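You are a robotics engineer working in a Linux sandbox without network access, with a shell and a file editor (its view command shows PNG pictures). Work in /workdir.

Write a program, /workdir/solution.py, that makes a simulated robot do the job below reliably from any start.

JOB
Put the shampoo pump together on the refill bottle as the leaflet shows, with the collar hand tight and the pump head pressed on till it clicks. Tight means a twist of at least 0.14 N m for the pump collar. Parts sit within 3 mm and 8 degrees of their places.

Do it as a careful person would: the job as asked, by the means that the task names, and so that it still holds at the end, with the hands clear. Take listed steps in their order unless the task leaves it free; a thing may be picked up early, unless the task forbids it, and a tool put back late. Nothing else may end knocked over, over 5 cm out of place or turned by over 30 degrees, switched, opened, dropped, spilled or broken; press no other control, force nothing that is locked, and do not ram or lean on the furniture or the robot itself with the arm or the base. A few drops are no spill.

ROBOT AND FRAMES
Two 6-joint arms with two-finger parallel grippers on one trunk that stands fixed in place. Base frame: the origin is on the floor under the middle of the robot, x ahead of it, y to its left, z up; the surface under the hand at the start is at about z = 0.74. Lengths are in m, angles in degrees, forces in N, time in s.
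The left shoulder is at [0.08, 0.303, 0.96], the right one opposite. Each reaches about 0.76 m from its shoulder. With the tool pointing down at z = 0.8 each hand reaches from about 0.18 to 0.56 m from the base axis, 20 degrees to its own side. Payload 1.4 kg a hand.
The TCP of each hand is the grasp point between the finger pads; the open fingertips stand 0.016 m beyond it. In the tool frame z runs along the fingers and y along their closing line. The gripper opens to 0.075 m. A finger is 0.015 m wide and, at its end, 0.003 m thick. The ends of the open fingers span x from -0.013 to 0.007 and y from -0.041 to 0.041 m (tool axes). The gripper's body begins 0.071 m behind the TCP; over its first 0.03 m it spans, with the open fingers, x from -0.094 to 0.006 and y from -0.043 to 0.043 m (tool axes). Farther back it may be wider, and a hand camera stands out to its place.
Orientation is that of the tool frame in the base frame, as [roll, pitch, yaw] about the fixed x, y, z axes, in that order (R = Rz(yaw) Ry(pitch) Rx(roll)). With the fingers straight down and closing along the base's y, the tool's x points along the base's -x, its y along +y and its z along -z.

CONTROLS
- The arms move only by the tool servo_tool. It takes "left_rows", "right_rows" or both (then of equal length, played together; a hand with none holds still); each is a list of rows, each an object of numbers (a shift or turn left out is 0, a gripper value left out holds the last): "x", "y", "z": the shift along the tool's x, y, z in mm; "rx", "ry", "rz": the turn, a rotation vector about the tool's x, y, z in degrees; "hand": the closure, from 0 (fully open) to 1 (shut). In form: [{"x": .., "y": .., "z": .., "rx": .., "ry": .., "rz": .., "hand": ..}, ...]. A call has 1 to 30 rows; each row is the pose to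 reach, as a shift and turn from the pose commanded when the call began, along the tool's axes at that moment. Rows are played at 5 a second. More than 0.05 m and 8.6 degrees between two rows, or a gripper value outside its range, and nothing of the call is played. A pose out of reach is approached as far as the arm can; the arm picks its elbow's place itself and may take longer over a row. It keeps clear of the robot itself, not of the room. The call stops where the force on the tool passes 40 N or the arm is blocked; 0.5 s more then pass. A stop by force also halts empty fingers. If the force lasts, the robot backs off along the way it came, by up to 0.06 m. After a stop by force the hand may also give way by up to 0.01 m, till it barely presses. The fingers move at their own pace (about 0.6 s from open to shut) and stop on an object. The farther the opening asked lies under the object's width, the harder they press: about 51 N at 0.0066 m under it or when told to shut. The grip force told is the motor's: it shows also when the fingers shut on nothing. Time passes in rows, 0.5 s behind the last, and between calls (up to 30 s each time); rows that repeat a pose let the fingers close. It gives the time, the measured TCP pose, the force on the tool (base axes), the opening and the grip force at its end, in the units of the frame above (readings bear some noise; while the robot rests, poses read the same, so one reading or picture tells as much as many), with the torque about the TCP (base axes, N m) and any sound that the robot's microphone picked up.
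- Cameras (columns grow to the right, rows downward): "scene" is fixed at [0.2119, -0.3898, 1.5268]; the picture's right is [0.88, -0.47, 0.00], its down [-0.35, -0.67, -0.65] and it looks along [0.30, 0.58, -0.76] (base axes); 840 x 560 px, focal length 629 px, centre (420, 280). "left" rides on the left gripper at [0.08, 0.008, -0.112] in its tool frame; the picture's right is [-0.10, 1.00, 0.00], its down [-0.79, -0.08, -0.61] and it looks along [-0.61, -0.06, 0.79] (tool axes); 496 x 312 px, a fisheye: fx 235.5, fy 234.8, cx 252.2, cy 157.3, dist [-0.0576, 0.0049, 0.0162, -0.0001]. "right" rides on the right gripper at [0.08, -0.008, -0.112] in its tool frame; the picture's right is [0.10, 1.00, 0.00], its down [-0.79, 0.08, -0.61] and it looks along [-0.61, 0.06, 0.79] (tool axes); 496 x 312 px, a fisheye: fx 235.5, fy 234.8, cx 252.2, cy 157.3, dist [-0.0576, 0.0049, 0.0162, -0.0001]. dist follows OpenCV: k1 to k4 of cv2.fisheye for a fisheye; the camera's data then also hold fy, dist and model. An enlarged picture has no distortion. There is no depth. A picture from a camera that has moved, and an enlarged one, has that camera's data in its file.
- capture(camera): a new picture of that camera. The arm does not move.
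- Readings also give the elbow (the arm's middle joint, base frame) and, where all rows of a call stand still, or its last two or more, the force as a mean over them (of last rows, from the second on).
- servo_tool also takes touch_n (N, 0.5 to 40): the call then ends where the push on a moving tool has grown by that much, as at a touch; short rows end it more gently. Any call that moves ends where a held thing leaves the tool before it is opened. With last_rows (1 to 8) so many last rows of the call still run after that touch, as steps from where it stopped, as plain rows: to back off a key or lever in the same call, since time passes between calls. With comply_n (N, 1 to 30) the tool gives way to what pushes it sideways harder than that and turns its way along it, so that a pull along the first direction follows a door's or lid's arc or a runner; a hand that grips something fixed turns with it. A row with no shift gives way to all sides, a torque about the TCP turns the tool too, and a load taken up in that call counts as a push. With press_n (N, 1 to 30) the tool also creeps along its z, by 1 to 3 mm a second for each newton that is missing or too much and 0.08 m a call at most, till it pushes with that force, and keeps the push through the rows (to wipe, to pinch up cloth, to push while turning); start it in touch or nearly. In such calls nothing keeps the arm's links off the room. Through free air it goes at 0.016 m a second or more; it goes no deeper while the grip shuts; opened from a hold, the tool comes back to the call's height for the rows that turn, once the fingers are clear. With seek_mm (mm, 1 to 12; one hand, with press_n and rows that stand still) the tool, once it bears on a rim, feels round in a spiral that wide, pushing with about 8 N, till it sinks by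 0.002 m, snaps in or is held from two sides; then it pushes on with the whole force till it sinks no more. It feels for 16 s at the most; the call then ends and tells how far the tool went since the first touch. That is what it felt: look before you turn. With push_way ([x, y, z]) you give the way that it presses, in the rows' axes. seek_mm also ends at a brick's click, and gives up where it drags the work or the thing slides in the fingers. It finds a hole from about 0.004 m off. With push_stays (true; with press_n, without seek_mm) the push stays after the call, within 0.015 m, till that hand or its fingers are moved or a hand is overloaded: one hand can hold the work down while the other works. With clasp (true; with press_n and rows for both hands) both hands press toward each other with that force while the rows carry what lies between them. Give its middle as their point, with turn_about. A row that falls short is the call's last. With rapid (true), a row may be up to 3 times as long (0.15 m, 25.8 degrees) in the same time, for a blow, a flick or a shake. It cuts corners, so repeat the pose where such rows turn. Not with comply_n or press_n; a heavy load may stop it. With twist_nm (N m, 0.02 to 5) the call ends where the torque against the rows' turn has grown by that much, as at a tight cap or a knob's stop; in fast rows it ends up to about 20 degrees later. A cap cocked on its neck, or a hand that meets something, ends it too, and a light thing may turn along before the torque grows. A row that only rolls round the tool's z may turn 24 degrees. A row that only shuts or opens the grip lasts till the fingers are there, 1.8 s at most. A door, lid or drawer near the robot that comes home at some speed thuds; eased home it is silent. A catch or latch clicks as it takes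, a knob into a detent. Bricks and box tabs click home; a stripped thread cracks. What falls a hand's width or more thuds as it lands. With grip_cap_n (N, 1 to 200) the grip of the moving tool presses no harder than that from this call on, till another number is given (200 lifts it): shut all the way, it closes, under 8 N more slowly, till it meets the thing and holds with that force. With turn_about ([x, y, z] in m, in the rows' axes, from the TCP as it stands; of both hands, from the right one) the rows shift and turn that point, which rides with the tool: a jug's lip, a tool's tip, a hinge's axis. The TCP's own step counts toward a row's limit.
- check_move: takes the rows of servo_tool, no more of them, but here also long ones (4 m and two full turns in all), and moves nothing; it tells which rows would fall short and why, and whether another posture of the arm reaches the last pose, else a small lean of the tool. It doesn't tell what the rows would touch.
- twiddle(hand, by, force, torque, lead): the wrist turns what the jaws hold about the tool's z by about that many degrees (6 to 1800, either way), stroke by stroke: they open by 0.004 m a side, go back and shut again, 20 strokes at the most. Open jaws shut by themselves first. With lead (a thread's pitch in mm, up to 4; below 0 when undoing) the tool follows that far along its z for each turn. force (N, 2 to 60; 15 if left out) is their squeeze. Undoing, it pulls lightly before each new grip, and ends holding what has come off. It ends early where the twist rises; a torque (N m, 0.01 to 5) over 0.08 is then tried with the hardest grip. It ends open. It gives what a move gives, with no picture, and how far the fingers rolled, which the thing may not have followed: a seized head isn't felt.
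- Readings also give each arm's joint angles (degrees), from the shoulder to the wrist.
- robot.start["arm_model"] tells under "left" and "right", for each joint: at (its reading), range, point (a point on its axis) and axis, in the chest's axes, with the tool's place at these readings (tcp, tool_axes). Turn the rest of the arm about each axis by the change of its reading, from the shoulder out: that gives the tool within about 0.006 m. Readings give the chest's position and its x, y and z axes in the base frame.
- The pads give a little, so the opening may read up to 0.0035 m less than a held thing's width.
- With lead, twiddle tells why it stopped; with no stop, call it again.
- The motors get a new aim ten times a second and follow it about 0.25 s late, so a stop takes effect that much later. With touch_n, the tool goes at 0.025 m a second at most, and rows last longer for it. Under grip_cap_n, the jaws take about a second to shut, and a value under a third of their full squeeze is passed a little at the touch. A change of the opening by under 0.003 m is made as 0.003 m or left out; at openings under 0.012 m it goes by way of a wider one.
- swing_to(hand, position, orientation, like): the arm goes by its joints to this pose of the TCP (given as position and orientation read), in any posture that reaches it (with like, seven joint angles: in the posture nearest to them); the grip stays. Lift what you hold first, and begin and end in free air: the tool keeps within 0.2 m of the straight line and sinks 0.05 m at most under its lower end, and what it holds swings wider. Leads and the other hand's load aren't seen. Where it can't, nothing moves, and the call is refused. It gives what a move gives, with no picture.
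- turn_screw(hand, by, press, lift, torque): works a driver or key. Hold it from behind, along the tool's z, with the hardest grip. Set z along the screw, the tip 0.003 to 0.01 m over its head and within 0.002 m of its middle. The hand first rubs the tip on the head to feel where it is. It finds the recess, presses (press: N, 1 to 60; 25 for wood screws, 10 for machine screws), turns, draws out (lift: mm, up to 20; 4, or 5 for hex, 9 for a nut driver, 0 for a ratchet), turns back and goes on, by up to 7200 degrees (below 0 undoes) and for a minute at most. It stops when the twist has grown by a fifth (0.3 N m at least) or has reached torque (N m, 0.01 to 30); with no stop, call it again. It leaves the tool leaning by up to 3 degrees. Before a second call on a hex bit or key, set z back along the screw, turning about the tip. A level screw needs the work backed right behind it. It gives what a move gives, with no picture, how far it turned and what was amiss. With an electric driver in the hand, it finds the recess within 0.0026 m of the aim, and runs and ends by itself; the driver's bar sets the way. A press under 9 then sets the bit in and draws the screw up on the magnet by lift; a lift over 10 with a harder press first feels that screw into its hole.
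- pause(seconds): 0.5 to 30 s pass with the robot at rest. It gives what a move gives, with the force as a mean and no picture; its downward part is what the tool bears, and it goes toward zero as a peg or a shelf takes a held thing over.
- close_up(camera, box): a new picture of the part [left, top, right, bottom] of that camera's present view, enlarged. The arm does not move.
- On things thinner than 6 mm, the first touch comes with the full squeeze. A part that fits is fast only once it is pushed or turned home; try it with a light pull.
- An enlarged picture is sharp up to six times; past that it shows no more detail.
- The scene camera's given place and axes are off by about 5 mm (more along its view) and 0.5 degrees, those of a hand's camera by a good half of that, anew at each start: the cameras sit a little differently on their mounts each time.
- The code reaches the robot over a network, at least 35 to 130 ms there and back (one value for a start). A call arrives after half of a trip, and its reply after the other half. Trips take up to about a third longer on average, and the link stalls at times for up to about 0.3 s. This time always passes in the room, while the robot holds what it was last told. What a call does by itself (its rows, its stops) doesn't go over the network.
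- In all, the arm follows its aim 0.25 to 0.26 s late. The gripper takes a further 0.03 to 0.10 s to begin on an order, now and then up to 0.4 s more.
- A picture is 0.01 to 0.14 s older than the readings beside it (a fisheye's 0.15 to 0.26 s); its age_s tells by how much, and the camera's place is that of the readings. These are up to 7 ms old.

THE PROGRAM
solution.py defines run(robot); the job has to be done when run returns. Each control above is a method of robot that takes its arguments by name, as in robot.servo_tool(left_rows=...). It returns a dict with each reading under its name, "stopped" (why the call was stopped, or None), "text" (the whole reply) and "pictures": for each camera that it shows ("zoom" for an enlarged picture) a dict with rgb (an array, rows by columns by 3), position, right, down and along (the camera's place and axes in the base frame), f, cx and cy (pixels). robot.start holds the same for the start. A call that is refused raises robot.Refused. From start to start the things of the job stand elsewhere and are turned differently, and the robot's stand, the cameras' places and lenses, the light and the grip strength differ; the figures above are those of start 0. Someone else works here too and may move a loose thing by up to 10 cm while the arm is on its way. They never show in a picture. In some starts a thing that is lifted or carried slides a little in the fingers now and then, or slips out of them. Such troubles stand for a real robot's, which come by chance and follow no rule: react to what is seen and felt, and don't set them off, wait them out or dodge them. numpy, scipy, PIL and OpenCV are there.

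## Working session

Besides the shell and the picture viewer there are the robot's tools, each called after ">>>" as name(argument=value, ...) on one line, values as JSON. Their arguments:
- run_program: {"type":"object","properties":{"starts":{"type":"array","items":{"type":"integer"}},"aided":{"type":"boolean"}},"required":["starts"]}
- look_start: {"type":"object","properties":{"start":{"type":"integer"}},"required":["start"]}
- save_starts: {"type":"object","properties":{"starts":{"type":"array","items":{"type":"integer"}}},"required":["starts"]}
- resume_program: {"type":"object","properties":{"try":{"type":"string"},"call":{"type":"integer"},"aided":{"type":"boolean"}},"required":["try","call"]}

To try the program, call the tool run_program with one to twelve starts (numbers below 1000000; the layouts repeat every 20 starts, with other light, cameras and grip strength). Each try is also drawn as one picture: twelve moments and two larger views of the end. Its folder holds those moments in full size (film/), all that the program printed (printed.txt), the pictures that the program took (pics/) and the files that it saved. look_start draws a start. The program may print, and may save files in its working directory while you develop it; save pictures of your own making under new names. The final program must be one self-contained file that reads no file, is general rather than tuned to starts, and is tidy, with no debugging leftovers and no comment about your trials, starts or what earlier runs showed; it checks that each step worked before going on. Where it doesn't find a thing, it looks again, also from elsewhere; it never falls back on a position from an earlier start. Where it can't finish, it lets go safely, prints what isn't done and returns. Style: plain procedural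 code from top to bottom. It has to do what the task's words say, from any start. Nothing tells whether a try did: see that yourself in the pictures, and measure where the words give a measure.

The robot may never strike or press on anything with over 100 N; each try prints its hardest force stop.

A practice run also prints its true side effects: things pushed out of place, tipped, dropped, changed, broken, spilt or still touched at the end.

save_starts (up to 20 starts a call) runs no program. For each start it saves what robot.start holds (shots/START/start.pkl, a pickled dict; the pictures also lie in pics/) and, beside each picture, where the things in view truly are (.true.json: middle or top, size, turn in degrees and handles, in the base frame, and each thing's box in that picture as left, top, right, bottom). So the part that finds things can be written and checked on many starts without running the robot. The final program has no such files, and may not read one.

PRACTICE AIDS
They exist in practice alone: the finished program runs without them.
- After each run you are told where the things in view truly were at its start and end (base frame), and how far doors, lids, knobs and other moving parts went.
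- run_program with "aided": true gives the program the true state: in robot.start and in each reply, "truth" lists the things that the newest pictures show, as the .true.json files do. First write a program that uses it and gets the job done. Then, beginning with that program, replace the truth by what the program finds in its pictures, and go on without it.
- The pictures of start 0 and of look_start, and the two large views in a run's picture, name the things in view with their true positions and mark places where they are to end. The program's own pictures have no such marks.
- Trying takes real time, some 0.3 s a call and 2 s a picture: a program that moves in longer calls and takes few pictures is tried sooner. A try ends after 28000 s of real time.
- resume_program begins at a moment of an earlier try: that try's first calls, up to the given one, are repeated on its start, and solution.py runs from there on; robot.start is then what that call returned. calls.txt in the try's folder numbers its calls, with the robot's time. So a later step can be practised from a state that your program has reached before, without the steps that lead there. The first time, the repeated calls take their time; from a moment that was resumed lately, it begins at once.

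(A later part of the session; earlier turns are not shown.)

```bash
cd /workdir && cat src/j_plan.py src/k_survey.py
```

```text
# ---------------------------------------------------------------- keeping clear

LIMBS = [solid("white", blocks=[stud(radius, -30, length + 30, 0, 0)], spacing=100)
         for radius, length in ((48, UPPER_ARM), (45, FOREARM), (40, WRIST), (33, 70))]
GIVE = 3.0  # fingertips may come this much closer to the table and the boards than to anything else
BOUNDS = np.array([[60, -560, TABLE - GIVE], [760, 640, 1500]])
REST = np.array([5.0, 9, 105, 80, 90, 0])


def joints(hand, q):
    """Where the shoulder, the elbow, the two wrist joints and the wrist's motor are."""
    _, points, axes = chain(hand, q + arms[hand]["offset"])
    return at(arms[hand]["base"], [*points[1:5], points[4] + 62 * SIDE[hand] * axes[4]])


def limbs(hand, q, margin):
    ends = joints(hand, q)
    return [(body, pose(tipping(UP, b - a), a), margin) for body, a, b in zip(LIMBS, ends, ends[1:])]


def arm_bodies(hand, q, opening, margin=7.0):
    T = true_pose(hand, q)
    return gripper(T, opening, margin) + [(CAMERA, T, margin)] + limbs(hand, q, margin)


def things(*skipped):
    """The bodies that stand in the way, leaving out the named ones."""
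    return [(BODIES[name], shift(z=-GIVE * (name in BOARDS)) @ T, 0)
            for name, T in places.items() if name not in skipped] + list(fixed.values())


def obstacles(hand, *skipped):
    """What a hand has to keep clear of, leaving out the named things."""
    other = OTHER[hand]
    loads = [(BODIES[name], tool(other) @ H, 0) for name, H in arms[other]["holds"].items() if name not in skipped]
    return things(*skipped) + loads + arm_bodies(other, arms[other]["q"], arms[other]["opening"])


def shell(*openings):
    """Points on a gripper whose jaws stand at these openings."""
    fingers = np.vstack([FINGER_SKIN + [0, opening / 2, 0] for opening in openings])
    return np.vstack([fingers, fingers * [1, -1, 1], PALM_SKIN])


def room(points, bodies, spare=0.0, most=8.0):
    """The least distance, up to most, from points to bodies, less what each point is to have to spare."""
    spare, columns = spare + np.zeros(len(points)), points.T.copy()
    low, high = (columns - spare).min(1), (columns + spare).max(1)
    for body, T, margin in bodies:
        middle, reach = at(T, body["middle"]), abs(T[:3, :3]) @ body["half"] + margin + max(most, 0)
        if (middle - reach < high).all() and (middle + reach > low).all():
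            near = (abs(columns - middle[:, None]) - reach[:, None]).max(0) < spare
            if near.any():
                most = min(most, (distance(body, at(inv(T), points[near])) - spare[near]).min() - margin)
    return most


def clearance(hand, q, points, bodies, most=8.0):
    """The room round an arm at q that carries these points. Those far from the fingertips need more of it."""
    T, ends = true_pose(hand, q), joints(hand, q)
    spare = 0.035 * np.hypot(points[:, 0], points[:, 2] - 12)
    points = at(T, points)
    columns = points.T.copy()
    most = min(most, *((columns - spare).min(1) - BOUNDS[0]), *(BOUNDS[1] - columns.max(1)))
    most = min(most, ends[:, 2].min() - 46 - TABLE)
    if abs(q[3]) > 70 or abs(q[4] - 90) > 45:
        most = room(at(T, CAMERA_BLOCKS[1]), limbs(hand, q, -15)[:3], 0, most)
    if most > 0:
        most = room(points, bodies, spare, most)
    return room(np.vstack([np.linspace(ends[1], ends[2], 7), ends[3:]]), bodies, 50, most)


def laden(hand):
    """Points on a gripper and on what it holds."""
    loads = [at(H, BODIES[name]["skin"]) for name, H in arms[hand]["holds"].items()]
    return np.vstack([shell(arms[hand]["opening"]), *loads])


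def raised(T, away):
    return shift(z=away) @ T


def drawn(T, away):
    """The jaws at T, drawn back along the fingers."""
    return T @ shift(z=-away)


def backed(T, away):
    """The jaws at T, drawn back as nearly upward as can be without a move along their closing line."""
    return shift(*away * unit(UP - T[:3, 1] * T[2, 1])) @ T


def route(hand, goal, berth):
    """Joint angles to pass through on a way to the goal that gives everything this berth, or None."""
    start, points, bodies, rng = arms[hand]["q"], laden(hand), obstacles(hand), np.random.default_rng(0)
    ends = [(true_pose(hand, q)[:3, 3], clearance(hand, q, points, bodies, 20) - 1.5) for q in (start, goal)]

    def passable(q):
        p = true_pose(hand, q)[:3, 3]
        return clearance(hand, q, points, bodies, 20) > min(berth, *(free + berth * norm(p - end) / 160
                                                                         for end, free in ends))

    @functools.cache
    def clear(i, j):
        rows = sweep(hand, nodes[i], nodes[j], 0.6)
        return all(passable(rows[k]) for k in rng.permutation(len(rows)))

    nodes = [start, goal]
    if clear(0, 1):
        return [goal]
    extra = [joints_for(hand, back(true_pose(hand, q), away))
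             for q in nodes for away in (30, 70, 120) for back in (raised, drawn)]
    extra += [q + [swing, 0, 0, 0, 0, 0] for q in nodes for swing in (-15, 15)]
    extra += [start + (goal - start) * t - [0, back, 0, 0, 0, 0] for t in (0, 0.5, 1) for back in (8, 20)] + [REST]
    extra += [start + (goal - start) * rng.random() + rng.normal([0, -10, 0, 0, 0, 0], 20) for _ in range(50)]
    nodes += [q for q in extra if q is not None and (q > LOW + 2).all() and (q < HIGH - 2).all() and passable(q)]
    effort = norm((np.array(nodes)[:, None] - nodes) * [1, 1, 1, 0.6, 0.5, 0.4]) + 5
    ways = [list(itertools.pairwise((0, *via, 1))) for count in (1, 2, 3)
            for via in itertools.permutations(range(2, min(len(nodes), 70 if count < 3 else 22)), count)]
    for way in sorted(ways, key=lambda way: sum(effort[leg] for leg in way)):
        if all(clear(*leg) for leg in (way[0], way[-1], *way)):
            return [nodes[j] for _, j in way]
    return None


# ---------------------------------------------------------------- choosing grasps

FORCE = {"bottle": 35, "seal": 8, "barrel": 25, "ball": 8, "spring": 8, "piston": 12, "collar": 20, "head": 25}
# Where a thing may be taken: the height on it, its width there, and how far out on the fingers.
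SPOTS = {"bottle": [(113, 37, 8)], "seal": [(8.5, 37, 12)], "ball": [(6.5, 13, 11.5)], "spring": [(23, 17.8, 10)],
         "barrel": [(88, 24.5, 7), (96, 24.5, 7), (103, 24.5, 7), (104, 24.5, 9.5), (109, 24.5, 8),
                    (127, 26, 12)],
         "piston": [(41, 11.8, 11.5)], "collar": [(22, 45.8, 7)], "head": [(17.5, 28, 10)]}
# Where it may also be taken to be passed on to the other hand.
PASSING_SPOTS = {"seal": [(3.5, 31.2, 13)], "barrel": [(81, 24.5, 9)], "ball": [], "spring": [(7, 17.8, 10)],
                 "piston": [(20, 11.8, 11.5)], "collar": [(12, 45.8, 7)], "head": [(5, 20.8, 11.5)]}
# For each part: what it is lined up with, and the heights of its foot over the bottle's foot at which it begins
# to fit closely, at which it may be let go at the most, and at which it comes to rest.
Seat = collections.namedtuple("Seat", "base entry drop height")
SEATS = {"seal": Seat("bottle", 122, 119.5, 116), "barrel": Seat("seal", 58, 52, 8),
         "ball": Seat("barrel", 139, 146, 80.5), "spring": Seat("barrel", 139, 133, 95),
         "piston": Seat("barrel", 139, 132, 125), "collar": Seat("barrel", 143, 120, 117),
         "head": Seat("piston", 175, 172, 163)}
TIGHT = 107.0  # the height of the collar's foot when it is screwed home
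AZIMUTHS = np.arange(0, 360, 15)
# A hand, the pose of its jaws in a thing's frame, the thing's width there, and how wide the jaws open for it.
Grasp = collections.namedtuple("Grasp", "hand pose width opening")


def stack_top():
    return max(at(places[name], BODIES[name]["skin"])[:, 2].max() for name in built)


def free_hands():
    return [hand for hand in SIDE if not arms[hand]["holds"]]


def grip_pose(height, lean, out):
    """The jaws in a thing's frame, closing across its axis and leaning from it."""
    return shift(z=height) @ ry(180 + lean) @ shift(1, 0, -out)


def hover(name):
    """How far back from its grasp the jaws wait, clear of a thing."""
    return 85.0 if name == "bottle" and "piston" in built else 50.0


def strain(q):
    """A penalty for joint angles close to their ends, or with the arm stretched out."""
    return ramp(np.minimum(q - LOW, HIGH - q), 14, 2).sum() + 2 * ramp(q[2], 55, 25)


def rating(hand, poses, points, bodies, least):
    """The room that a hand has through these poses, up to 8, less its strain; -99 where that is under least."""
    free, postures = 8, []
    for T in poses[::-1]:
        postures.append(joints_for(hand, T, 3))
        if postures[-1] is None:
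            return -99
    for q in postures[::-1]:
        if (free := clearance(hand, q, points, bodies, free)) < least:
            return -99
    return free - max(map(strain, postures))


def lowest(name, G, width):
    """The lowest height to which a part held at G can be brought, with room for the jaws to open."""
    points, bodies = shell(width + 0.6, width + 7), [(BODIES[part], places[part], 0) for part in built]
    heights = np.arange(SEATS[name].height, SEATS[name].drop + 15, 1.5)
    return next((z for z in heights if room(at(places["bottle"] @ shift(z=z) @ G, points), bodies) > -0.6), np.inf)


def grasps(name, spots, leans):
    """The grasps that a thing's own shape allows: the jaws in its frame at azimuth 0, the width, and the azimuths."""
    own = [(BODIES[part], inv(places[name]) @ places[part], 0) for part in (built if name in built else [name])]
    for (height, width, out), lean in itertools.product(spots, leans):
        G, points = grip_pose(height, lean, out), shell(width + 4)
        fits = [room(at(rz(a) @ G, points), own) > 1.6 for a in (AZIMUTHS if name in ("head", "bottle") else [0])]
        if any(fits):
            yield G, width, np.broadcast_to(fits, AZIMUTHS.shape)


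def ways_to_take(hand, name, T, G, width, allowed, least):
    """For each azimuth, how well a hand can take a thing at T, and how wide it should open for it."""
    bodies, results = obstacles(hand, *(built if name in built else [name])), []
    for azimuth, allow in zip(AZIMUTHS, allowed):
        best, P = (-99, 0), T @ rz(azimuth) @ G
        if allow and P[2, 2] < -0.25 and joints_for(hand, P, 3) is not None:
            poses = [backed(P, away) for away in (0, 12, 28, hover(name))]
            for play in (8, 5.5, 3.5):
                if best[0] < play - 1:
                    opening = min(width + 2 * play, OPEN)
                    value = rating(hand, poses, shell(opening, width), bodies, least)
                    if value > best[0]:
                        own = room(np.vstack([at(P, shell(opening)) for P in poses[:3]]), [(BODIES[name], T, 0)])
                        best = max(best, (min(value, own) if own > 2 else -99, opening))
        results.append(best)
    return np.array(results).T


def ways_to_leave(hand, name, goal, G, width, spare=2.9):
    """For each azimuth, how well a hand can bring a thing down to its goal and leave it there."""
    low, high = 0, hover(name)
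    if name in SEATS:
        if (height := lowest(name, G, width)) > SEATS[name].drop - spare:
            return np.full(len(AZIMUTHS), -99.0)
        low, high = height - SEATS[name].height, stack_top() + 12 - goal[2, 3]
    bodies, points = things(name, *built), shell(width + 20)
    heights = (low, (low + high) / 2, max(high, low + 30))
    return np.array([rating(hand, [shift(z=up) @ goal @ rz(azimuth) @ G for up in heights], points, bodies, 4)
                     for azimuth in AZIMUTHS]) - low / 10 - 3 * (1 + G[2, 2])


def stances(name):
    """The poses that a lying thing may be taken to have: the spring is the same at both ends."""
    return [places[name]] + [places[name] @ shift(z=2 * BODIES[name]["middle"][2]) @ rx(180)] * (name == "spring")


def choose_grasp(name, goal, least):
    """The best grasp for taking a thing straight to a goal, with its rating and the stance that it goes with."""
    options, keyed = [(-99, None, None)], name in ("head", "bottle")
    spots = [(places["collar"][2, 3] - TABLE + 18, 45.8, 8)] if name in built and "collar" in built else SPOTS[name]
    for (G, width, allowed), hand, T in itertools.product(grasps(name, spots, range(-110, 111, 10)), free_hands(),
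                                                          stances(name)):
        here, openings = ways_to_take(hand, name, T, G, width, allowed, least)
        if here.max() > -50:
            there = ways_to_leave(hand, name, goal, G, width)
            score = here + (there if keyed else there.max())
            k = score.argmax()
            options.append((score[k], Grasp(hand, rz(AZIMUTHS[k]) @ G, width, openings[k]), T))
    return max(options, key=lambda option: option[0])


def meeting_poses(hand, rng):
    """Easy poses of a hand in the free air between the two arms."""
    poses = [pose(R, rng.uniform([290, -130, 900], [470, 130, 1080])) for R in Rotation.random(2500, rng).as_matrix()]
    return [T for T in poses if joints_for(hand, T, 12) is not None]


def meeting(name, giving, taking, poses):
    """The best of these poses for one hand to hold a thing out to the other, with its rating."""
    giver, taker, step, options = giving.hand, taking.hand, inv(giving.pose) @ taking.pose, [(-99, None)]
    carried = np.vstack([shell(giving.width + 14), at(inv(giving.pose), BODIES[name]["skin"])])
    for T in [T for T in poses if joints_for(taker, T @ step, 10) is not None][:12]:
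        first, second = joints_for(giver, T), joints_for(taker, T @ step)
        bodies = things(name) + [(body, P, 15) for body, P, _ in things(name)]
        given = rating(giver, [T, drawn(T, 50)], carried, bodies + limbs(taker, second, 15), 4)
        taken = rating(taker, [T @ step, drawn(T @ step, 50)], shell(taking.opening), bodies + limbs(giver, first, 15), 4)
        options.append((given + taken - (norm(first - REST) + norm(second - REST)) / 60, T))
    return max(options, key=lambda option: option[0])


def choose_handover(name, goal, least):
    """The best way to take a thing in one hand and pass it to the other, which brings it to the goal.

    Returns its rating, the two grasps, the stance that they go with, and where the first hand holds the thing out.
    """
    rng, pairs = np.random.default_rng(0), []
    takers = {hand: [] for hand in SIDE}
    for (G, width, allowed), hand in itertools.product(grasps(name, SPOTS[name], range(-110, 111, 10)), SIDE):
        there = ways_to_leave(hand, name, goal, G, width)
        there = np.where(allowed, there if name == "head" else there.max(), -99)
        takers[hand] += [(value, Grasp(hand, rz(azimuth) @ G, width, width + 16))
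                         for value, azimuth in zip(there, AZIMUTHS) if value > -50]
    loose = list(grasps(name, SPOTS[name] + PASSING_SPOTS[name], range(-180, 180, 15)))
    for (G, width, allowed), hand, T in itertools.product(loose, SIDE, stances(name)):
        for here, opening, azimuth in zip(*ways_to_take(hand, name, T, G, width, allowed, least), AZIMUTHS):
            if here > -50:
                giving = Grasp(hand, rz(azimuth) @ G, width, opening)
                pairs += [(here + there + rng.normal(0, 2), here + there, giving, taking, T)
                          for there, taking in takers[OTHER[hand]]]
    poses, options = {hand: meeting_poses(hand, rng) for hand in SIDE}, [(-99, None, None, None, None)]
    for _, value, giving, taking, T in sorted(pairs, key=lambda pair: -pair[0])[:3000]:
        bodies = gripper(giving.pose, giving.width + 10, 6) + gripper(giving.pose, giving.width, 6)
        points = at(taking.pose, shell(taking.opening, taking.width))
        free = room(points, bodies + [(CAMERA, giving.pose, 6)])
        if free > 2 and room(at(drawn(taking.pose, 20), shell(taking.opening)), bodies) > 2:
            ease_of_it, P = meeting(name, giving, taking, poses[giving.hand])
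            options.append((value + 1.5 * free + ease_of_it, giving, taking, T, P))
            if sum(option[0] > -50 for option in options) > 30:
                break
    return max(options, key=lambda option: option[0])


def collar_grip(azimuth):
    """The pose of the jaws that turn the collar, at an azimuth in the base frame."""
    return pose(rz(azimuth), places["collar"][:3, 3]) @ grip_pose(25, 0, 9)


def choose_hold():
    """How one hand holds the bottle while the other turns the collar.

    Returns a rating, the grasp on the bottle, and the azimuths from which and to which a stroke may go.
    """
    foot, azimuths, options = places["bottle"][:3, 3], np.arange(0, 720, 10), [(-99, None, 0, 0)]
    for hand, height, lean, azimuth in itertools.product(SIDE, (81, 76, 71), (76, 73, 70, 67), range(0, 360, 5)):
        T = pose(rz(azimuth), foot) @ grip_pose(height, lean, 10)
        held = rating(hand, [backed(T, away) for away in (0, 40, 85)], shell(OPEN), things(*built), 1)
        if held > -50:
            bodies = things(*built) + arm_bodies(hand, joints_for(hand, T), 57)
            ok = [rating(OTHER[hand], [shift(z=up) @ collar_grip(a) for up in (TIGHT - SEATS["collar"].height, 40)],
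                         shell(62), bodies, 3) > -50 for a in azimuths[:36]] * 2
            runs = [[a for a, _ in run] for good, run in itertools.groupby(zip(azimuths, ok), lambda x: x[1]) if good]
            run = max(runs, key=len, default=[0])
            span, middle = min(run[-1] - run[0], 160), (run[0] + run[-1]) / 2
            if span >= 30:
                options.append((held + span / 10, Grasp(hand, inv(places["bottle"]) @ T, 57.2, OPEN),
                                middle + span / 2, middle - span / 2))
    return max(options, key=lambda option: option[0])


# ---------------------------------------------------------------- the first look round

# Joint angles, well above everything on the table, that show it from many sides and turn every joint.
SURVEY = np.array([[-26, 33, 71, 70, 85, -62], [-13, -11, 136, 3, 75, -51], [23, -6, 134, 6, 106, -82],
                   [14, 39, 61, 79, 96, -20], [12, 29, 77, 65, 105, 50], [5, 13, 109, 20, 58, 71],
                   [-4, -22, 139, 19, 86, -1], [24, -31, 114, 73, 117, 53], [-25, 21, 106, 82, 56, 39]], float)


def wake(robot):
    for hand in SIDE:
        picture = robot.start["pictures"][hand]
        lens = {key: picture[key] for key in ("f", "fy", "cx", "cy", "dist")} | {"size": picture["rgb"].shape[:2]}
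        arms[hand] = {"base": np.eye(4), "offset": np.zeros(6), "lens": lens, "holds": {}, "shut": False,
                      "mount": inv(read_pose(robot.start, hand) @ JAWS) @ camera_pose(picture)}
    note(robot.start)
    for hand in SIDE:
        ease(robot, hand)


def look_round(robot):
    """Take both hands through the survey poses. Returns fisheye shots for calibration and enlarged views."""
    shots, views = [], []
    for step, (left, right) in enumerate([(REST, REST), *zip(SURVEY, np.roll(SURVEY, -4, 0))]):
        follow(robot, {hand: sweep(hand, arms[hand]["q"], q) for hand, q in zip(SIDE, (left, right))})
        note(robot.pause(seconds=0.5))
        for hand, s in SIDE.items():
            rgb = robot.capture(camera=hand)["pictures"][hand]["rgb"]
            shots.append({"hand": hand, "q": arms[hand]["q"], "grey": cv2.cvtColor(rgb, cv2.COLOR_RGB2GRAY)})
            if step == 0:
                arms[hand]["table"] = np.median(tones(rgb[10:90, 150:350]), (0, 1))
                arms[hand]["mount doubt"] = 0.4 if fit_mount(robot, hand) else 3
            else:
                views += [close_up(robot, hand, [500, s * y, TABLE], 170) for y in (90, 350)]
    return shots, [view for view in views if view]


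def survey(robot):
    """Look round, calibrate the arms, and enter everything that is seen in places."""
    wake(robot)
    shots, views = look_round(robot)
    spots = calibrate(shots)
    for hand, arm in arms.items():
        arm["table"] = np.median([tones(view["rgb"][::8, ::8]) for view in views if view["hand"] == hand], (0, 1, 2))
    for view in views:
        locate_view(view)["table"] = table_tones(view["rgb"], arms[view["hand"]]["table"])
    fixed.update(deck=(DECK, np.eye(4), 1.0), leaflet=find_leaflet(spots))
    find_boards(views)
    for name in ("bottle", "collar", "piston", "seal", "barrel", "head", "spring", "ball"):
        T, support = find(views, name)
        if support > SEEN:
            places[name] = T
        if support < 0.65:
            unsure.add(name)
    fixed["leaflet"] = find_leaflet(at(level(), spots))
```

```bash
cd /workdir && cat src/l_look.py src/m_hands.py
```

```text
# ---------------------------------------------------------------- going places and looking at things

def travel(robot, hand, *goals):
    """Take an arm on a clear way to the first of these postures that it can get to."""
    ways = (route(hand, goal, berth) for berth in (16, 7) for goal in goals if goal is not None)
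    way = next(filter(None, ways), None)
    if way is None:
        raise RuntimeError(f"the {hand} arm has no clear way")
    path = [q for a, b in itertools.pairwise([arms[hand]["q"], *way]) for q in sweep(hand, a, b)]
    if follow(robot, {hand: path})["stopped"] or abs(arms[hand]["q"] - way[-1]).max() > 6:
        log("  off", hand, arms[hand]["q"], way[-1])  # DEBUG
        raise RuntimeError(f"the {hand} arm did not get through")


def park(robot, hand):
    if abs(arms[hand]["q"] - REST).max() > 5:
        travel(robot, hand, REST)


def viewpoints(hand, target, distances, elevations, bodies):
    """Clear postures in which a hand's camera faces a target: joint angles, and where the camera then is."""
    points, found = laden(hand), []
    for away, azimuth, elevation in itertools.product(distances, range(0, 360, 20), elevations):
        eye = target + at(rz(azimuth) @ ry(-elevation), [away, 0, 0])
        postures = [joints_for(hand, aimed(hand, eye, target, roll), 6) for roll in range(-135, 181, 45)]
        for q in sorted((q for q in postures if q is not None), key=lambda q: norm(q - REST)):
            if clearance(hand, q, points, bodies, 18) >= 18:
                found.append((q, eye))
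                break
    return found


def exposure(points, eye, bodies):
    """The share of the points that an eye sees past the bodies."""
    seen = np.ones(len(points), bool)
    for body, T, margin in bodies:
        seen[seen] = ~hidden(points[seen], eye, body, T, min(margin, 2))
    return seen.mean()


def next_view(robot, hand, options, target, eyes):
    """Go to the viewpoint that adds most to those in eyes. Options hold joint angles, eye and exposure."""
    def worth(option):
        q, eye, seen = option
        fresh = min([angle_between(eye - target, other - target) for other in eyes] + [65]) / 65
        return seen * fresh - abs(q - arms[hand]["q"]).max() / 600 - norm(eye - target) / 1000

    for q, eye, _ in sorted(options, key=worth, reverse=True)[:5]:
        if route(hand, q, 16):
            travel(robot, hand, q)
            eyes.append(eye)
            return True
    return False


def look_at(robot, hand, name, middle, radius):
    """Enlarged views from three sides of the place where a thing is sought."""
    park(robot, OTHER[hand])
    points, others = middle + disc(min(radius / 2, 25), 0), around(name, *built * (name in built))
    elevations, options = (25, 40) if name == "bottle" else (38, 55, 72), []
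    for away in (165, 240, 330):
        if len(options) < 6:
            options += [(q, eye, exposure(points, eye, others))
                        for q, eye in viewpoints(hand, middle, [away + 0.7 * radius], elevations, obstacles(hand))]
    eyes = []
    views = [close_up(robot, hand, middle, radius) for _ in range(3) if next_view(robot, hand, options, middle, eyes)]
    return [view for view in views if view]


def middle_of(name, T=None):
    return at(places[name] if T is None else T, BODIES[name]["middle"])


def set_bottle(T):
    """Enter the bottle, with all that is on it, upright at the place and turn of T."""
    T = shift(*T[:3, 3]) @ rz(heading(T[:3, 0]))
    places.update({name: T @ inv(places["bottle"]) @ places[name] for name in built[1:]}, bottle=T)


def search(robot, hand, name, middle, radius, least):
    """Look for a thing within radius of a point, and enter it where it is seen. Returns whether it is."""
    views = look_at(robot, hand, name, middle, radius)
    T, support = find(views, name, middle[:2] + [[-radius], [radius]]) if len(views) > 1 else (None, 0)
    if support > least and name == "bottle":
        set_bottle(pose(places.get(name, T), T[:3, 3]))
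    elif support > least:
        places[name] = T
    return support > least


def locate(robot, name):
    """Measure a thing from close by. Where it is not where it was, search farther and farther from there."""
    def looker(middle, turn=0):
        hands = sorted(free_hands(), key=lambda hand: -SIDE[hand] * middle[1])
        return hands[turn % len(hands)]

    near = BODIES[name]["radius"] + 25
    last = middle_of(name) if name in places else np.array([480, 300 if name in PARTS[:4] else -100, TABLE + 20])
    tiles = [np.array([x, y, last[2]]) for x in (310, 530) for y in (-300, -110, 90, 290, 470)]
    found = name in places and search(robot, looker(last), name, last, near, SEEN + 0.05)
    for turn, middle in [(0, last), (1, last), *((0, tile) for tile in sorted(tiles, key=lambda t: norm(t - last)))]:
        found = found or (search(robot, looker(middle, turn), name, middle, 140, 0.3)
                          and search(robot, looker(middle_of(name), turn), name, middle_of(name), near, SEEN))
    if not found:
        raise RuntimeError(f"the {name} is nowhere to be seen")
    unsure.discard(name)
    report(name)  # DEBUG


def views_of(robot, hand, middle, radius):
    """What a hand's camera shows of a place, and the other one's if that is near. The first sets the frame."""
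    views = [close_up(robot, eye, middle, radius) for eye in (hand, OTHER[hand])
             if norm((tool(eye) @ arms[eye]["mount"])[:3, 3] - middle) < 380]
    return [dict(view, doubt=view["doubt"] * (0.2 if view["hand"] == hand else 2)) for view in views if view]


def refit(robot, hand, name, doubt):
    """Correct the place of a thing that a hand is about to take, by that hand's picture."""
    middle, radius = middle_of(name), BODIES[name]["radius"] + 12
    if name == "bottle":
        middle, radius = at(places[name], 90 * UP), 55
    view = close_up(robot, hand, middle, radius)
    views = [dict(view, doubt=view["doubt"] / 5)] if view else []
    poses, support, _ = fit_hard(views, {name: guess(name, places[name], doubt)}, around(name), name, 8)
    log("refit", name, support[name], gap(places[name], poses[name]))  # DEBUG
    if support[name] < SEEN - 0.1 * (name in ("ball", "spring")):
        raise RuntimeError(f"the {name} is not where it was")
    if name in built:
        set_bottle(shift(*middle_of(name, poses[name]) - middle_of(name)) @ places["bottle"])
    else:
        places[name] = poses[name]


def mouth(name):
    """The middle of the top of a thing on the bottle."""
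    return at(places[name], UP * 2 * BODIES[name]["middle"][2])


def watch(robot, hand, name):
    """Take the other hand's camera to where it sees from the side how a held part goes onto the bottle."""
    watcher, target, q = OTHER[hand], mouth(SEATS[name].base), arms[hand]["q"]
    foot = at(tool(hand), arms[hand]["holds"][name][:3, 3])
    down = joints_for(hand, shift(z=TABLE + SEATS[name].drop - 10 - foot[2]) @ tool(hand), -30)
    postures = [q for q in (q, down, joints_for(hand, shift(z=45) @ tool(hand), -30)) if q is not None]
    bodies = obstacles(watcher) + [body for q in postures[1:] for body in arm_bodies(hand, q, 65)]
    screen = [body for q in postures[:2] for body in arm_bodies(hand, q, arms[hand]["opening"])]
    points = np.vstack([target + disc(14, 0, count=8), target + disc(9, 12, count=8)])
    options = [(q, eye, exposure(points, eye, screen))
               for q, eye in viewpoints(watcher, target, (200, 260), (6, 18, 30), bodies)]
    seen = next_view(robot, watcher, options, target, [(tool(hand) @ arms[hand]["mount"])[:3, 3]])
    log("watch", seen, len(options), arms[watcher]["q"])  # DEBUG


def measure(robot, hand, name, doubt):
    """Measure a held part against the part that it goes onto. Returns its pose in the bottle's frame."""
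    base, T = SEATS[name].base, tool(hand) @ arms[hand]["holds"][name]
    bottom, top = mouth(base) - 12 * UP, at(T, UP * 2 * BODIES[name]["middle"][2])
    views = views_of(robot, hand, (bottom + top) / 2, norm(top - bottom) / 2 + 22)
    slack = (1.5, 0.3, 1.5, 0.01, 0.01, 0.01) if name == "ball" else (2.5, 0.5, 2.5, 1.5, 5, 3)
    guesses = {name: (BODIES[name], T, tool(hand) @ TIPS, np.array(slack) * doubt),
               base: guess(base, places[base], np.array([2.5, 2, 0.3, 0.01]) * doubt)}
    poses, support, _ = fit_hard(views, guesses, around(base), name, 14 * (name != "ball"))
    if support[base] < SEEN:
        poses, support, _ = fit_hard(views, guesses | {name: (BODIES[name], poses[name], *guesses[name][2:])},
                                     around(base), base)
    log("measure", name, support, "held", gap(T, poses[name]), "base", gap(places[base], poses[base]))  # DEBUG
    if support[base] < SEEN:
        raise RuntimeError(f"the {base} is not where it was")
    if support[name] < 0.3 and name != "ball":
        raise RuntimeError(f"the {name} is not seen in the hand")
    arms[hand]["holds"][name] = inv(tool(hand)) @ poses[name]
    set_bottle(shift(*at(poses[base], at(inv(places[base]), mouth(base))) - mouth(base)) @ places["bottle"])
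    return inv(places["bottle"]) @ poses[name]


def inspect(robot, hand, name, doubt=(1.5, 4, 4, 4)):
    """Measure how a part sits on the bottle, and enter it there. Returns its pose in the bottle's frame, or None."""
    base = "barrel" if name in ("spring", "piston") else "collar" if name == "head" else "bottle"
    top = max(mouth(name)[2], mouth(base)[2])
    views = views_of(robot, hand, np.r_[places["bottle"][:2, 3], top - 25], 50)
    guesses = {name: guess(name, places[name], doubt), base: guess(base, places[base], (2.5, 2, 0.3, 0.01))}
    poses, support, _ = fit_hard(views, guesses, around(name, base), name)
    T = shift(*middle_of(base) - middle_of(base, poses[base])) @ poses[name]
    log("inspect", name, support, inv(places["bottle"]) @ T, "base", gap(places[base], poses[base]))  # DEBUG
    if min(support.values()) < SEEN:
        return None
    places[name] = T
    set_bottle(shift(*middle_of(base, poses[base]) - middle_of(base)) @ places["bottle"])
    return inv(places["bottle"]) @ places[name]


def read_label(robot):
    """Find from its label how the bottle is turned."""
    views = []
    for hand in free_hands():
        views += look_at(robot, hand, "bottle", at(places["bottle"], 50 * UP), 60)
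        yaw, plainness = label_yaw(views, places["bottle"]) if views else (0, 0)
        log("label", yaw, plainness, heading(places["bottle"][:3, 0]))  # DEBUG
        if plainness > 0.25:
            return set_bottle(pose(rz(yaw), places["bottle"][:3, 3]))
    raise RuntimeError("the label is not to be seen")


# ---------------------------------------------------------------- taking and placing things

def slide(robot, hand, goal, pace=10.0):
    if not glide(robot, hand, goal, pace):
        raise RuntimeError(f"the {hand} hand was stopped short")


def gripping(hand):
    """Whether the jaws stand as wide as the thing that they were shut on."""
    return -5 < arms[hand]["opening"] - arms[hand]["width"] < 4


def check_grip(hand, name):
    if not gripping(hand):
        log("opening", arms[hand]["opening"], arms[hand]["width"])  # DEBUG
        raise RuntimeError(f"the {name} is not in the hand")


def reach(robot, name, grasp, doubt, back=backed):
    """Shut the jaws on a thing, looking at it on the way in."""
    hand = grasp.hand
    jaws(robot, hand, grasp.opening)
    travel(robot, hand, joints_for(hand, back(places[name] @ grasp.pose, hover(name))))
    for away in (hover(name) / 2, 0):
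        refit(robot, hand, name, doubt)
        slide(robot, hand, back(places[name] @ grasp.pose, away), 6)
    log("at grasp", gap(tool(hand), places[name] @ grasp.pose))  # DEBUG
    jaws(robot, hand, 0, FORCE[name])
    log("gripped", arms[hand]["opening"], DEV["reply"][hand + "_finger_force"])  # DEBUG
    arms[hand]["width"] = grasp.width
    check_grip(hand, name)


def take(robot, name, grasp, doubt, back=backed):
    """Grasp a thing, and enter it in the hand, centred between the jaws."""
    reach(robot, name, grasp, doubt, back)
    frame = inv(tool(grasp.hand))
    frame = shift(y=-at(frame @ places[name], grasp.pose[2, 3] * UP)[1]) @ frame
    arms[grasp.hand]["holds"] = {part: frame @ places.pop(part) for part in (built if name in built else [name])}


def release(robot, hand, play=22.0):
    """Open the jaws by so much, and enter what they held where it then is."""
    places.update({name: tool(hand) @ H for name, H in arms[hand]["holds"].items()})
    arms[hand]["holds"] = {}
    jaws(robot, hand, arms[hand]["opening"] + play)


def withdraw(robot, hand, back=backed):
    """Draw a hand back till it and its load are clear of everything, or as far as the arm reaches."""
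    points, bodies = laden(hand), obstacles(hand)
    for away in range(45, 200, 15):
        q = joints_for(hand, back(tool(hand), away))
        if q is None or clearance(hand, q, points, bodies, 14) >= 14:
            break
    glide(robot, hand, back(tool(hand), away), 9)


def low_way(hand, goal):
    """Postures on the lowest clear way by which a hand can carry the bottle upright to goal, or None."""
    start, points = tool(hand), laden(hand)
    bodies = [(body, T, margin + 4) for body, T, margin in obstacles(hand)]
    step = gap(start, goal)
    aside = unit(np.cross(UP, step[:3]))
    for lift, bow in itertools.product((10, 24, 45, 70, 100), (0, 20, -20, 45, -45, 75, -75)):
        poses = [shift(*UP * lift + aside * bow * np.sin(np.pi * t)) @ nudged(start, step * t) for t in paced(24)]
        path = [joints_for(hand, T) for T in poses]
        if all(q is not None and clearance(hand, q, points, bodies) > (3 if 3 <= i <= 20 else -2)
               for i, q in enumerate(path)):
            log("carry", lift, bow)  # DEBUG
            return [pressing(hand, T, -4) for T in [raised(start, lift * t) for t in paced(lift // 6 + 2)] + poses]
    return None


def stand_bottle(robot, hand):
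    """Lower the held bottle onto the table and let go of it."""
    foot = at(tool(hand), arms[hand]["holds"]["bottle"][:3, 3])
    glide(robot, hand, raised(tool(hand), TABLE - 2 - foot[2]), 4)
    release(robot, hand)
    set_bottle(pose(places["bottle"], np.r_[middle_of("bottle")[:2], TABLE]))
    withdraw(robot, hand)


def bring_bottle(robot):
    """Stand the bottle on a free spot that both hands reach well, unless it is on one."""
    if "bottle" in unsure or "bottle" not in places:
        locate(robot, "bottle")
    spots = [np.array([x, y, TABLE]) for y in (0, 20, -20, 45, -45) for x in (380, 362, 398)]
    if min(norm(spot - places["bottle"][:3, 3]) for spot in spots) < 15:
        return
    spot = max(spots, key=lambda spot: room(spot + BODIES["bottle"]["skin"], things(*built), 0, 12))
    goal = pose(places["bottle"], spot)
    for hand in SIDE:
        park(robot, hand)
    value, grasp, _ = choose_grasp("bottle", goal, 0)
    if value < -50:
        raise RuntimeError("the bottle cannot be taken")
    take(robot, "bottle", grasp, (2, 0.7, 0.01, 0.01))
    way = low_way(grasp.hand, goal @ inv(arms[grasp.hand]["holds"]["bottle"]))
    if way is None or follow(robot, {grasp.hand: way})["stopped"]:
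        raise RuntimeError("the bottle could not be carried")
    check_grip(grasp.hand, "bottle")
    stand_bottle(robot, grasp.hand)
    refit(robot, grasp.hand, "bottle", (3, 0.7, 0.01, 0.01))


def hand_over(robot, name, giver, meeting_pose, taking):
    """Hold a part out and pass it to the other hand."""
    travel(robot, giver, joints_for(giver, meeting_pose))
    check_grip(giver, name)
    places[name] = tool(giver) @ arms[giver]["holds"][name]
    refit(robot, giver, name, (2, 2, 4, 4))
    take(robot, name, taking, (2.5, 2.5, 3, 3), drawn)
    arms[giver]["holds"] = {}
    release(robot, giver, 12)
    slide(robot, giver, drawn(tool(giver), 50), 8)


def fetch(robot, name):
    """Find a part and take it in a grasp in which it can be put on the bottle. Returns the hand."""
    if name in unsure or name not in places:
        locate(robot, name)
    for hand in SIDE:
        park(robot, hand)
    goal, taking = places["bottle"] @ shift(z=SEATS[name].height), None
    for least in (0.5, -3.5):
        value, grasp, stance = choose_grasp(name, goal, least)
        log("grasp", name, value, grasp)  # DEBUG
        if value < -50:
            value, grasp, taking, stance, meeting_pose = choose_handover(name, goal, least)
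            log("handover", value, grasp, taking, meeting_pose)  # DEBUG
        if value > -50:
            break
    else:
        raise RuntimeError(f"the {name} cannot be taken")
    places[name] = stance
    take(robot, name, grasp, (2, 0.7, 0.01, 0.01) if name == "ball" else (2, 0.7, 2, 2))
    withdraw(robot, grasp.hand, raised)
    check_grip(grasp.hand, name)
    if taking:
        hand_over(robot, name, grasp.hand, meeting_pose, taking)
    return (taking or grasp).hand


def bring(robot, hand, name):
    """Carry a part over the bottle."""
    park(robot, OTHER[hand])
    G, goal = inv(arms[hand]["holds"][name]), places["bottle"] @ shift(z=SEATS[name].height)
    ratings = ways_to_leave(hand, name, goal, G, arms[hand]["width"], -10)
    over = raised(goal, stack_top() + 12 - goal[2, 3])
    azimuths = [0] if name == "head" else [AZIMUTHS[k] for k in np.argsort(-ratings)[:4] if ratings[k] > -50]
    travel(robot, hand, *(joints_for(hand, over @ rz(azimuth) @ G, 0) for azimuth in azimuths))
    check_grip(hand, name)


def on_axis(hand, name, height):
    """The pose of the jaws that holds a part in line at a height over the bottle's foot.

    The collar has to find the piston, which may lean, before it finds the barrel.
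    """
    H, centre = arms[hand]["holds"][name], mouth(SEATS[name].base)
    if name == "collar":
        centre += ramp(height, 134, 140) * (mouth("piston") - centre)
    R = (tool(hand) @ H)[:3, :3]
    R = places["bottle"] if name == "head" else tipping(R[:, 2], UP) @ R
    return pose(R, (*centre[:2], places["bottle"][2, 3] + height)) @ inv(H)


def leading_point(name):
    """The point on a part's axis at which its close fit begins."""
    return UP * (stack_top() - places["bottle"][2, 3] - SEATS[name].entry)


def line_up(robot, hand, name, height, within):
    """Bring a held part in line at this height, measuring till it is within so many mm."""
    for turn in range(7):
        check_grip(hand, name)
        measure(robot, hand, name, 0.5 if turn else 1)
        goal, point = on_axis(hand, name, height), at(arms[hand]["holds"][name], leading_point(name))
        miss, tilt = at(goal, point) - at(tool(hand), point), norm(gap(tool(hand), goal)[3:])
        log("  miss", miss, tilt)  # DEBUG
        if norm(miss[:2]) < within + 0.2 * turn and abs(miss[2]) < 5 and tilt < 2.5:
            return
        slide(robot, hand, goal, 5)
        if within < 2:
            settle(robot, hand, goal, point)
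    raise RuntimeError(f"the {name} could not be lined up")


def lower(robot, hand, name, end, pace):
    """Lower a held part in line to a height."""
    start = at(tool(hand), arms[hand]["holds"][name][:3, 3])[2] - places["bottle"][2, 3]
    heights = start + (end - start) * paced(int(abs(end - start) / pace) + 2)
    path = [joints_for(hand, on_axis(hand, name, height), -1) for height in heights]
    if any(q is None for q in path) or follow(robot, {hand: path})["stopped"]:
        raise RuntimeError(f"the {name} could not be lowered")
    check_grip(hand, name)


def insert(robot, hand, name):
    """Line a held part up and lower it into its place, again and again till it is seen to be in."""
    seat = SEATS[name]
    watch(robot, hand, name)
    if leading_point(name)[2] > 5:
        line_up(robot, hand, name, seat.entry + leading_point(name)[2] + 12, 3.5)
        lower(robot, hand, name, seat.entry + 9, 5)
    for _ in range(5):
        line_up(robot, hand, name, seat.entry + 9, 2 if name in ("ball", "barrel") else 1)
        end = min(lowest(name, inv(arms[hand]["holds"][name]), arms[hand]["width"]), seat.drop - 3)
        lower(robot, hand, name, end - 2.5 * (end < seat.height + 1), 2.5)
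        T = measure(robot, hand, name, 0.8)
        off = norm((at(places["bottle"] @ T, leading_point(name)) - mouth(seat.base))[:2])
        log("  lowered to", end, T, "off", off, DEV["reply"][hand + "_force"]), report(name, "bottle")  # DEBUG
        if T[2, 3] < seat.drop and off < 3.5 and angle_between(T[:3, 2], UP) < 8:
            return
        slide(robot, hand, raised(tool(hand), seat.entry + 9 - T[2, 3]), 5)
    raise RuntimeError(f"the {name} does not go in")


def seated(robot, hand, name):
    """Whether a part that has been let go sits in its place. The ball and the spring sink out of sight."""
    nominal = places["bottle"] @ shift(z=SEATS[name].height)
    if name in ("ball", "spring"):
        T = inspect(robot, hand, name) if name == "spring" else None
        good = "thud" not in "".join(sounds) and (T is None or T[2, 3] < SEATS[name].height + 15)
    else:
        left_at, places[name] = places[name], nominal
        if (T := inspect(robot, hand, name)) is None:
            places[name] = left_at
            T = inspect(robot, hand, name, (2, 8, 6, 6))
        good = T is not None and T[2, 3] < SEATS[name].height + 3 and T[2, 2] > np.cos((12 if name == "piston" else 6) * RAD)
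    if good and name in PARTS[:4]:
        places[name] = places["bottle"] @ shift(z=SEATS[name].height)
    if not good and T is None:
        lose(name)
    report(name, "bottle")  # DEBUG
    return good


def lose(name):
    """Enter a thing that has fallen as lying somewhere below where it was."""
    places[name] = raised(places[name], TABLE - at(places[name], BODIES[name]["skin"])[:, 2].min())
    unsure.add(name)
```

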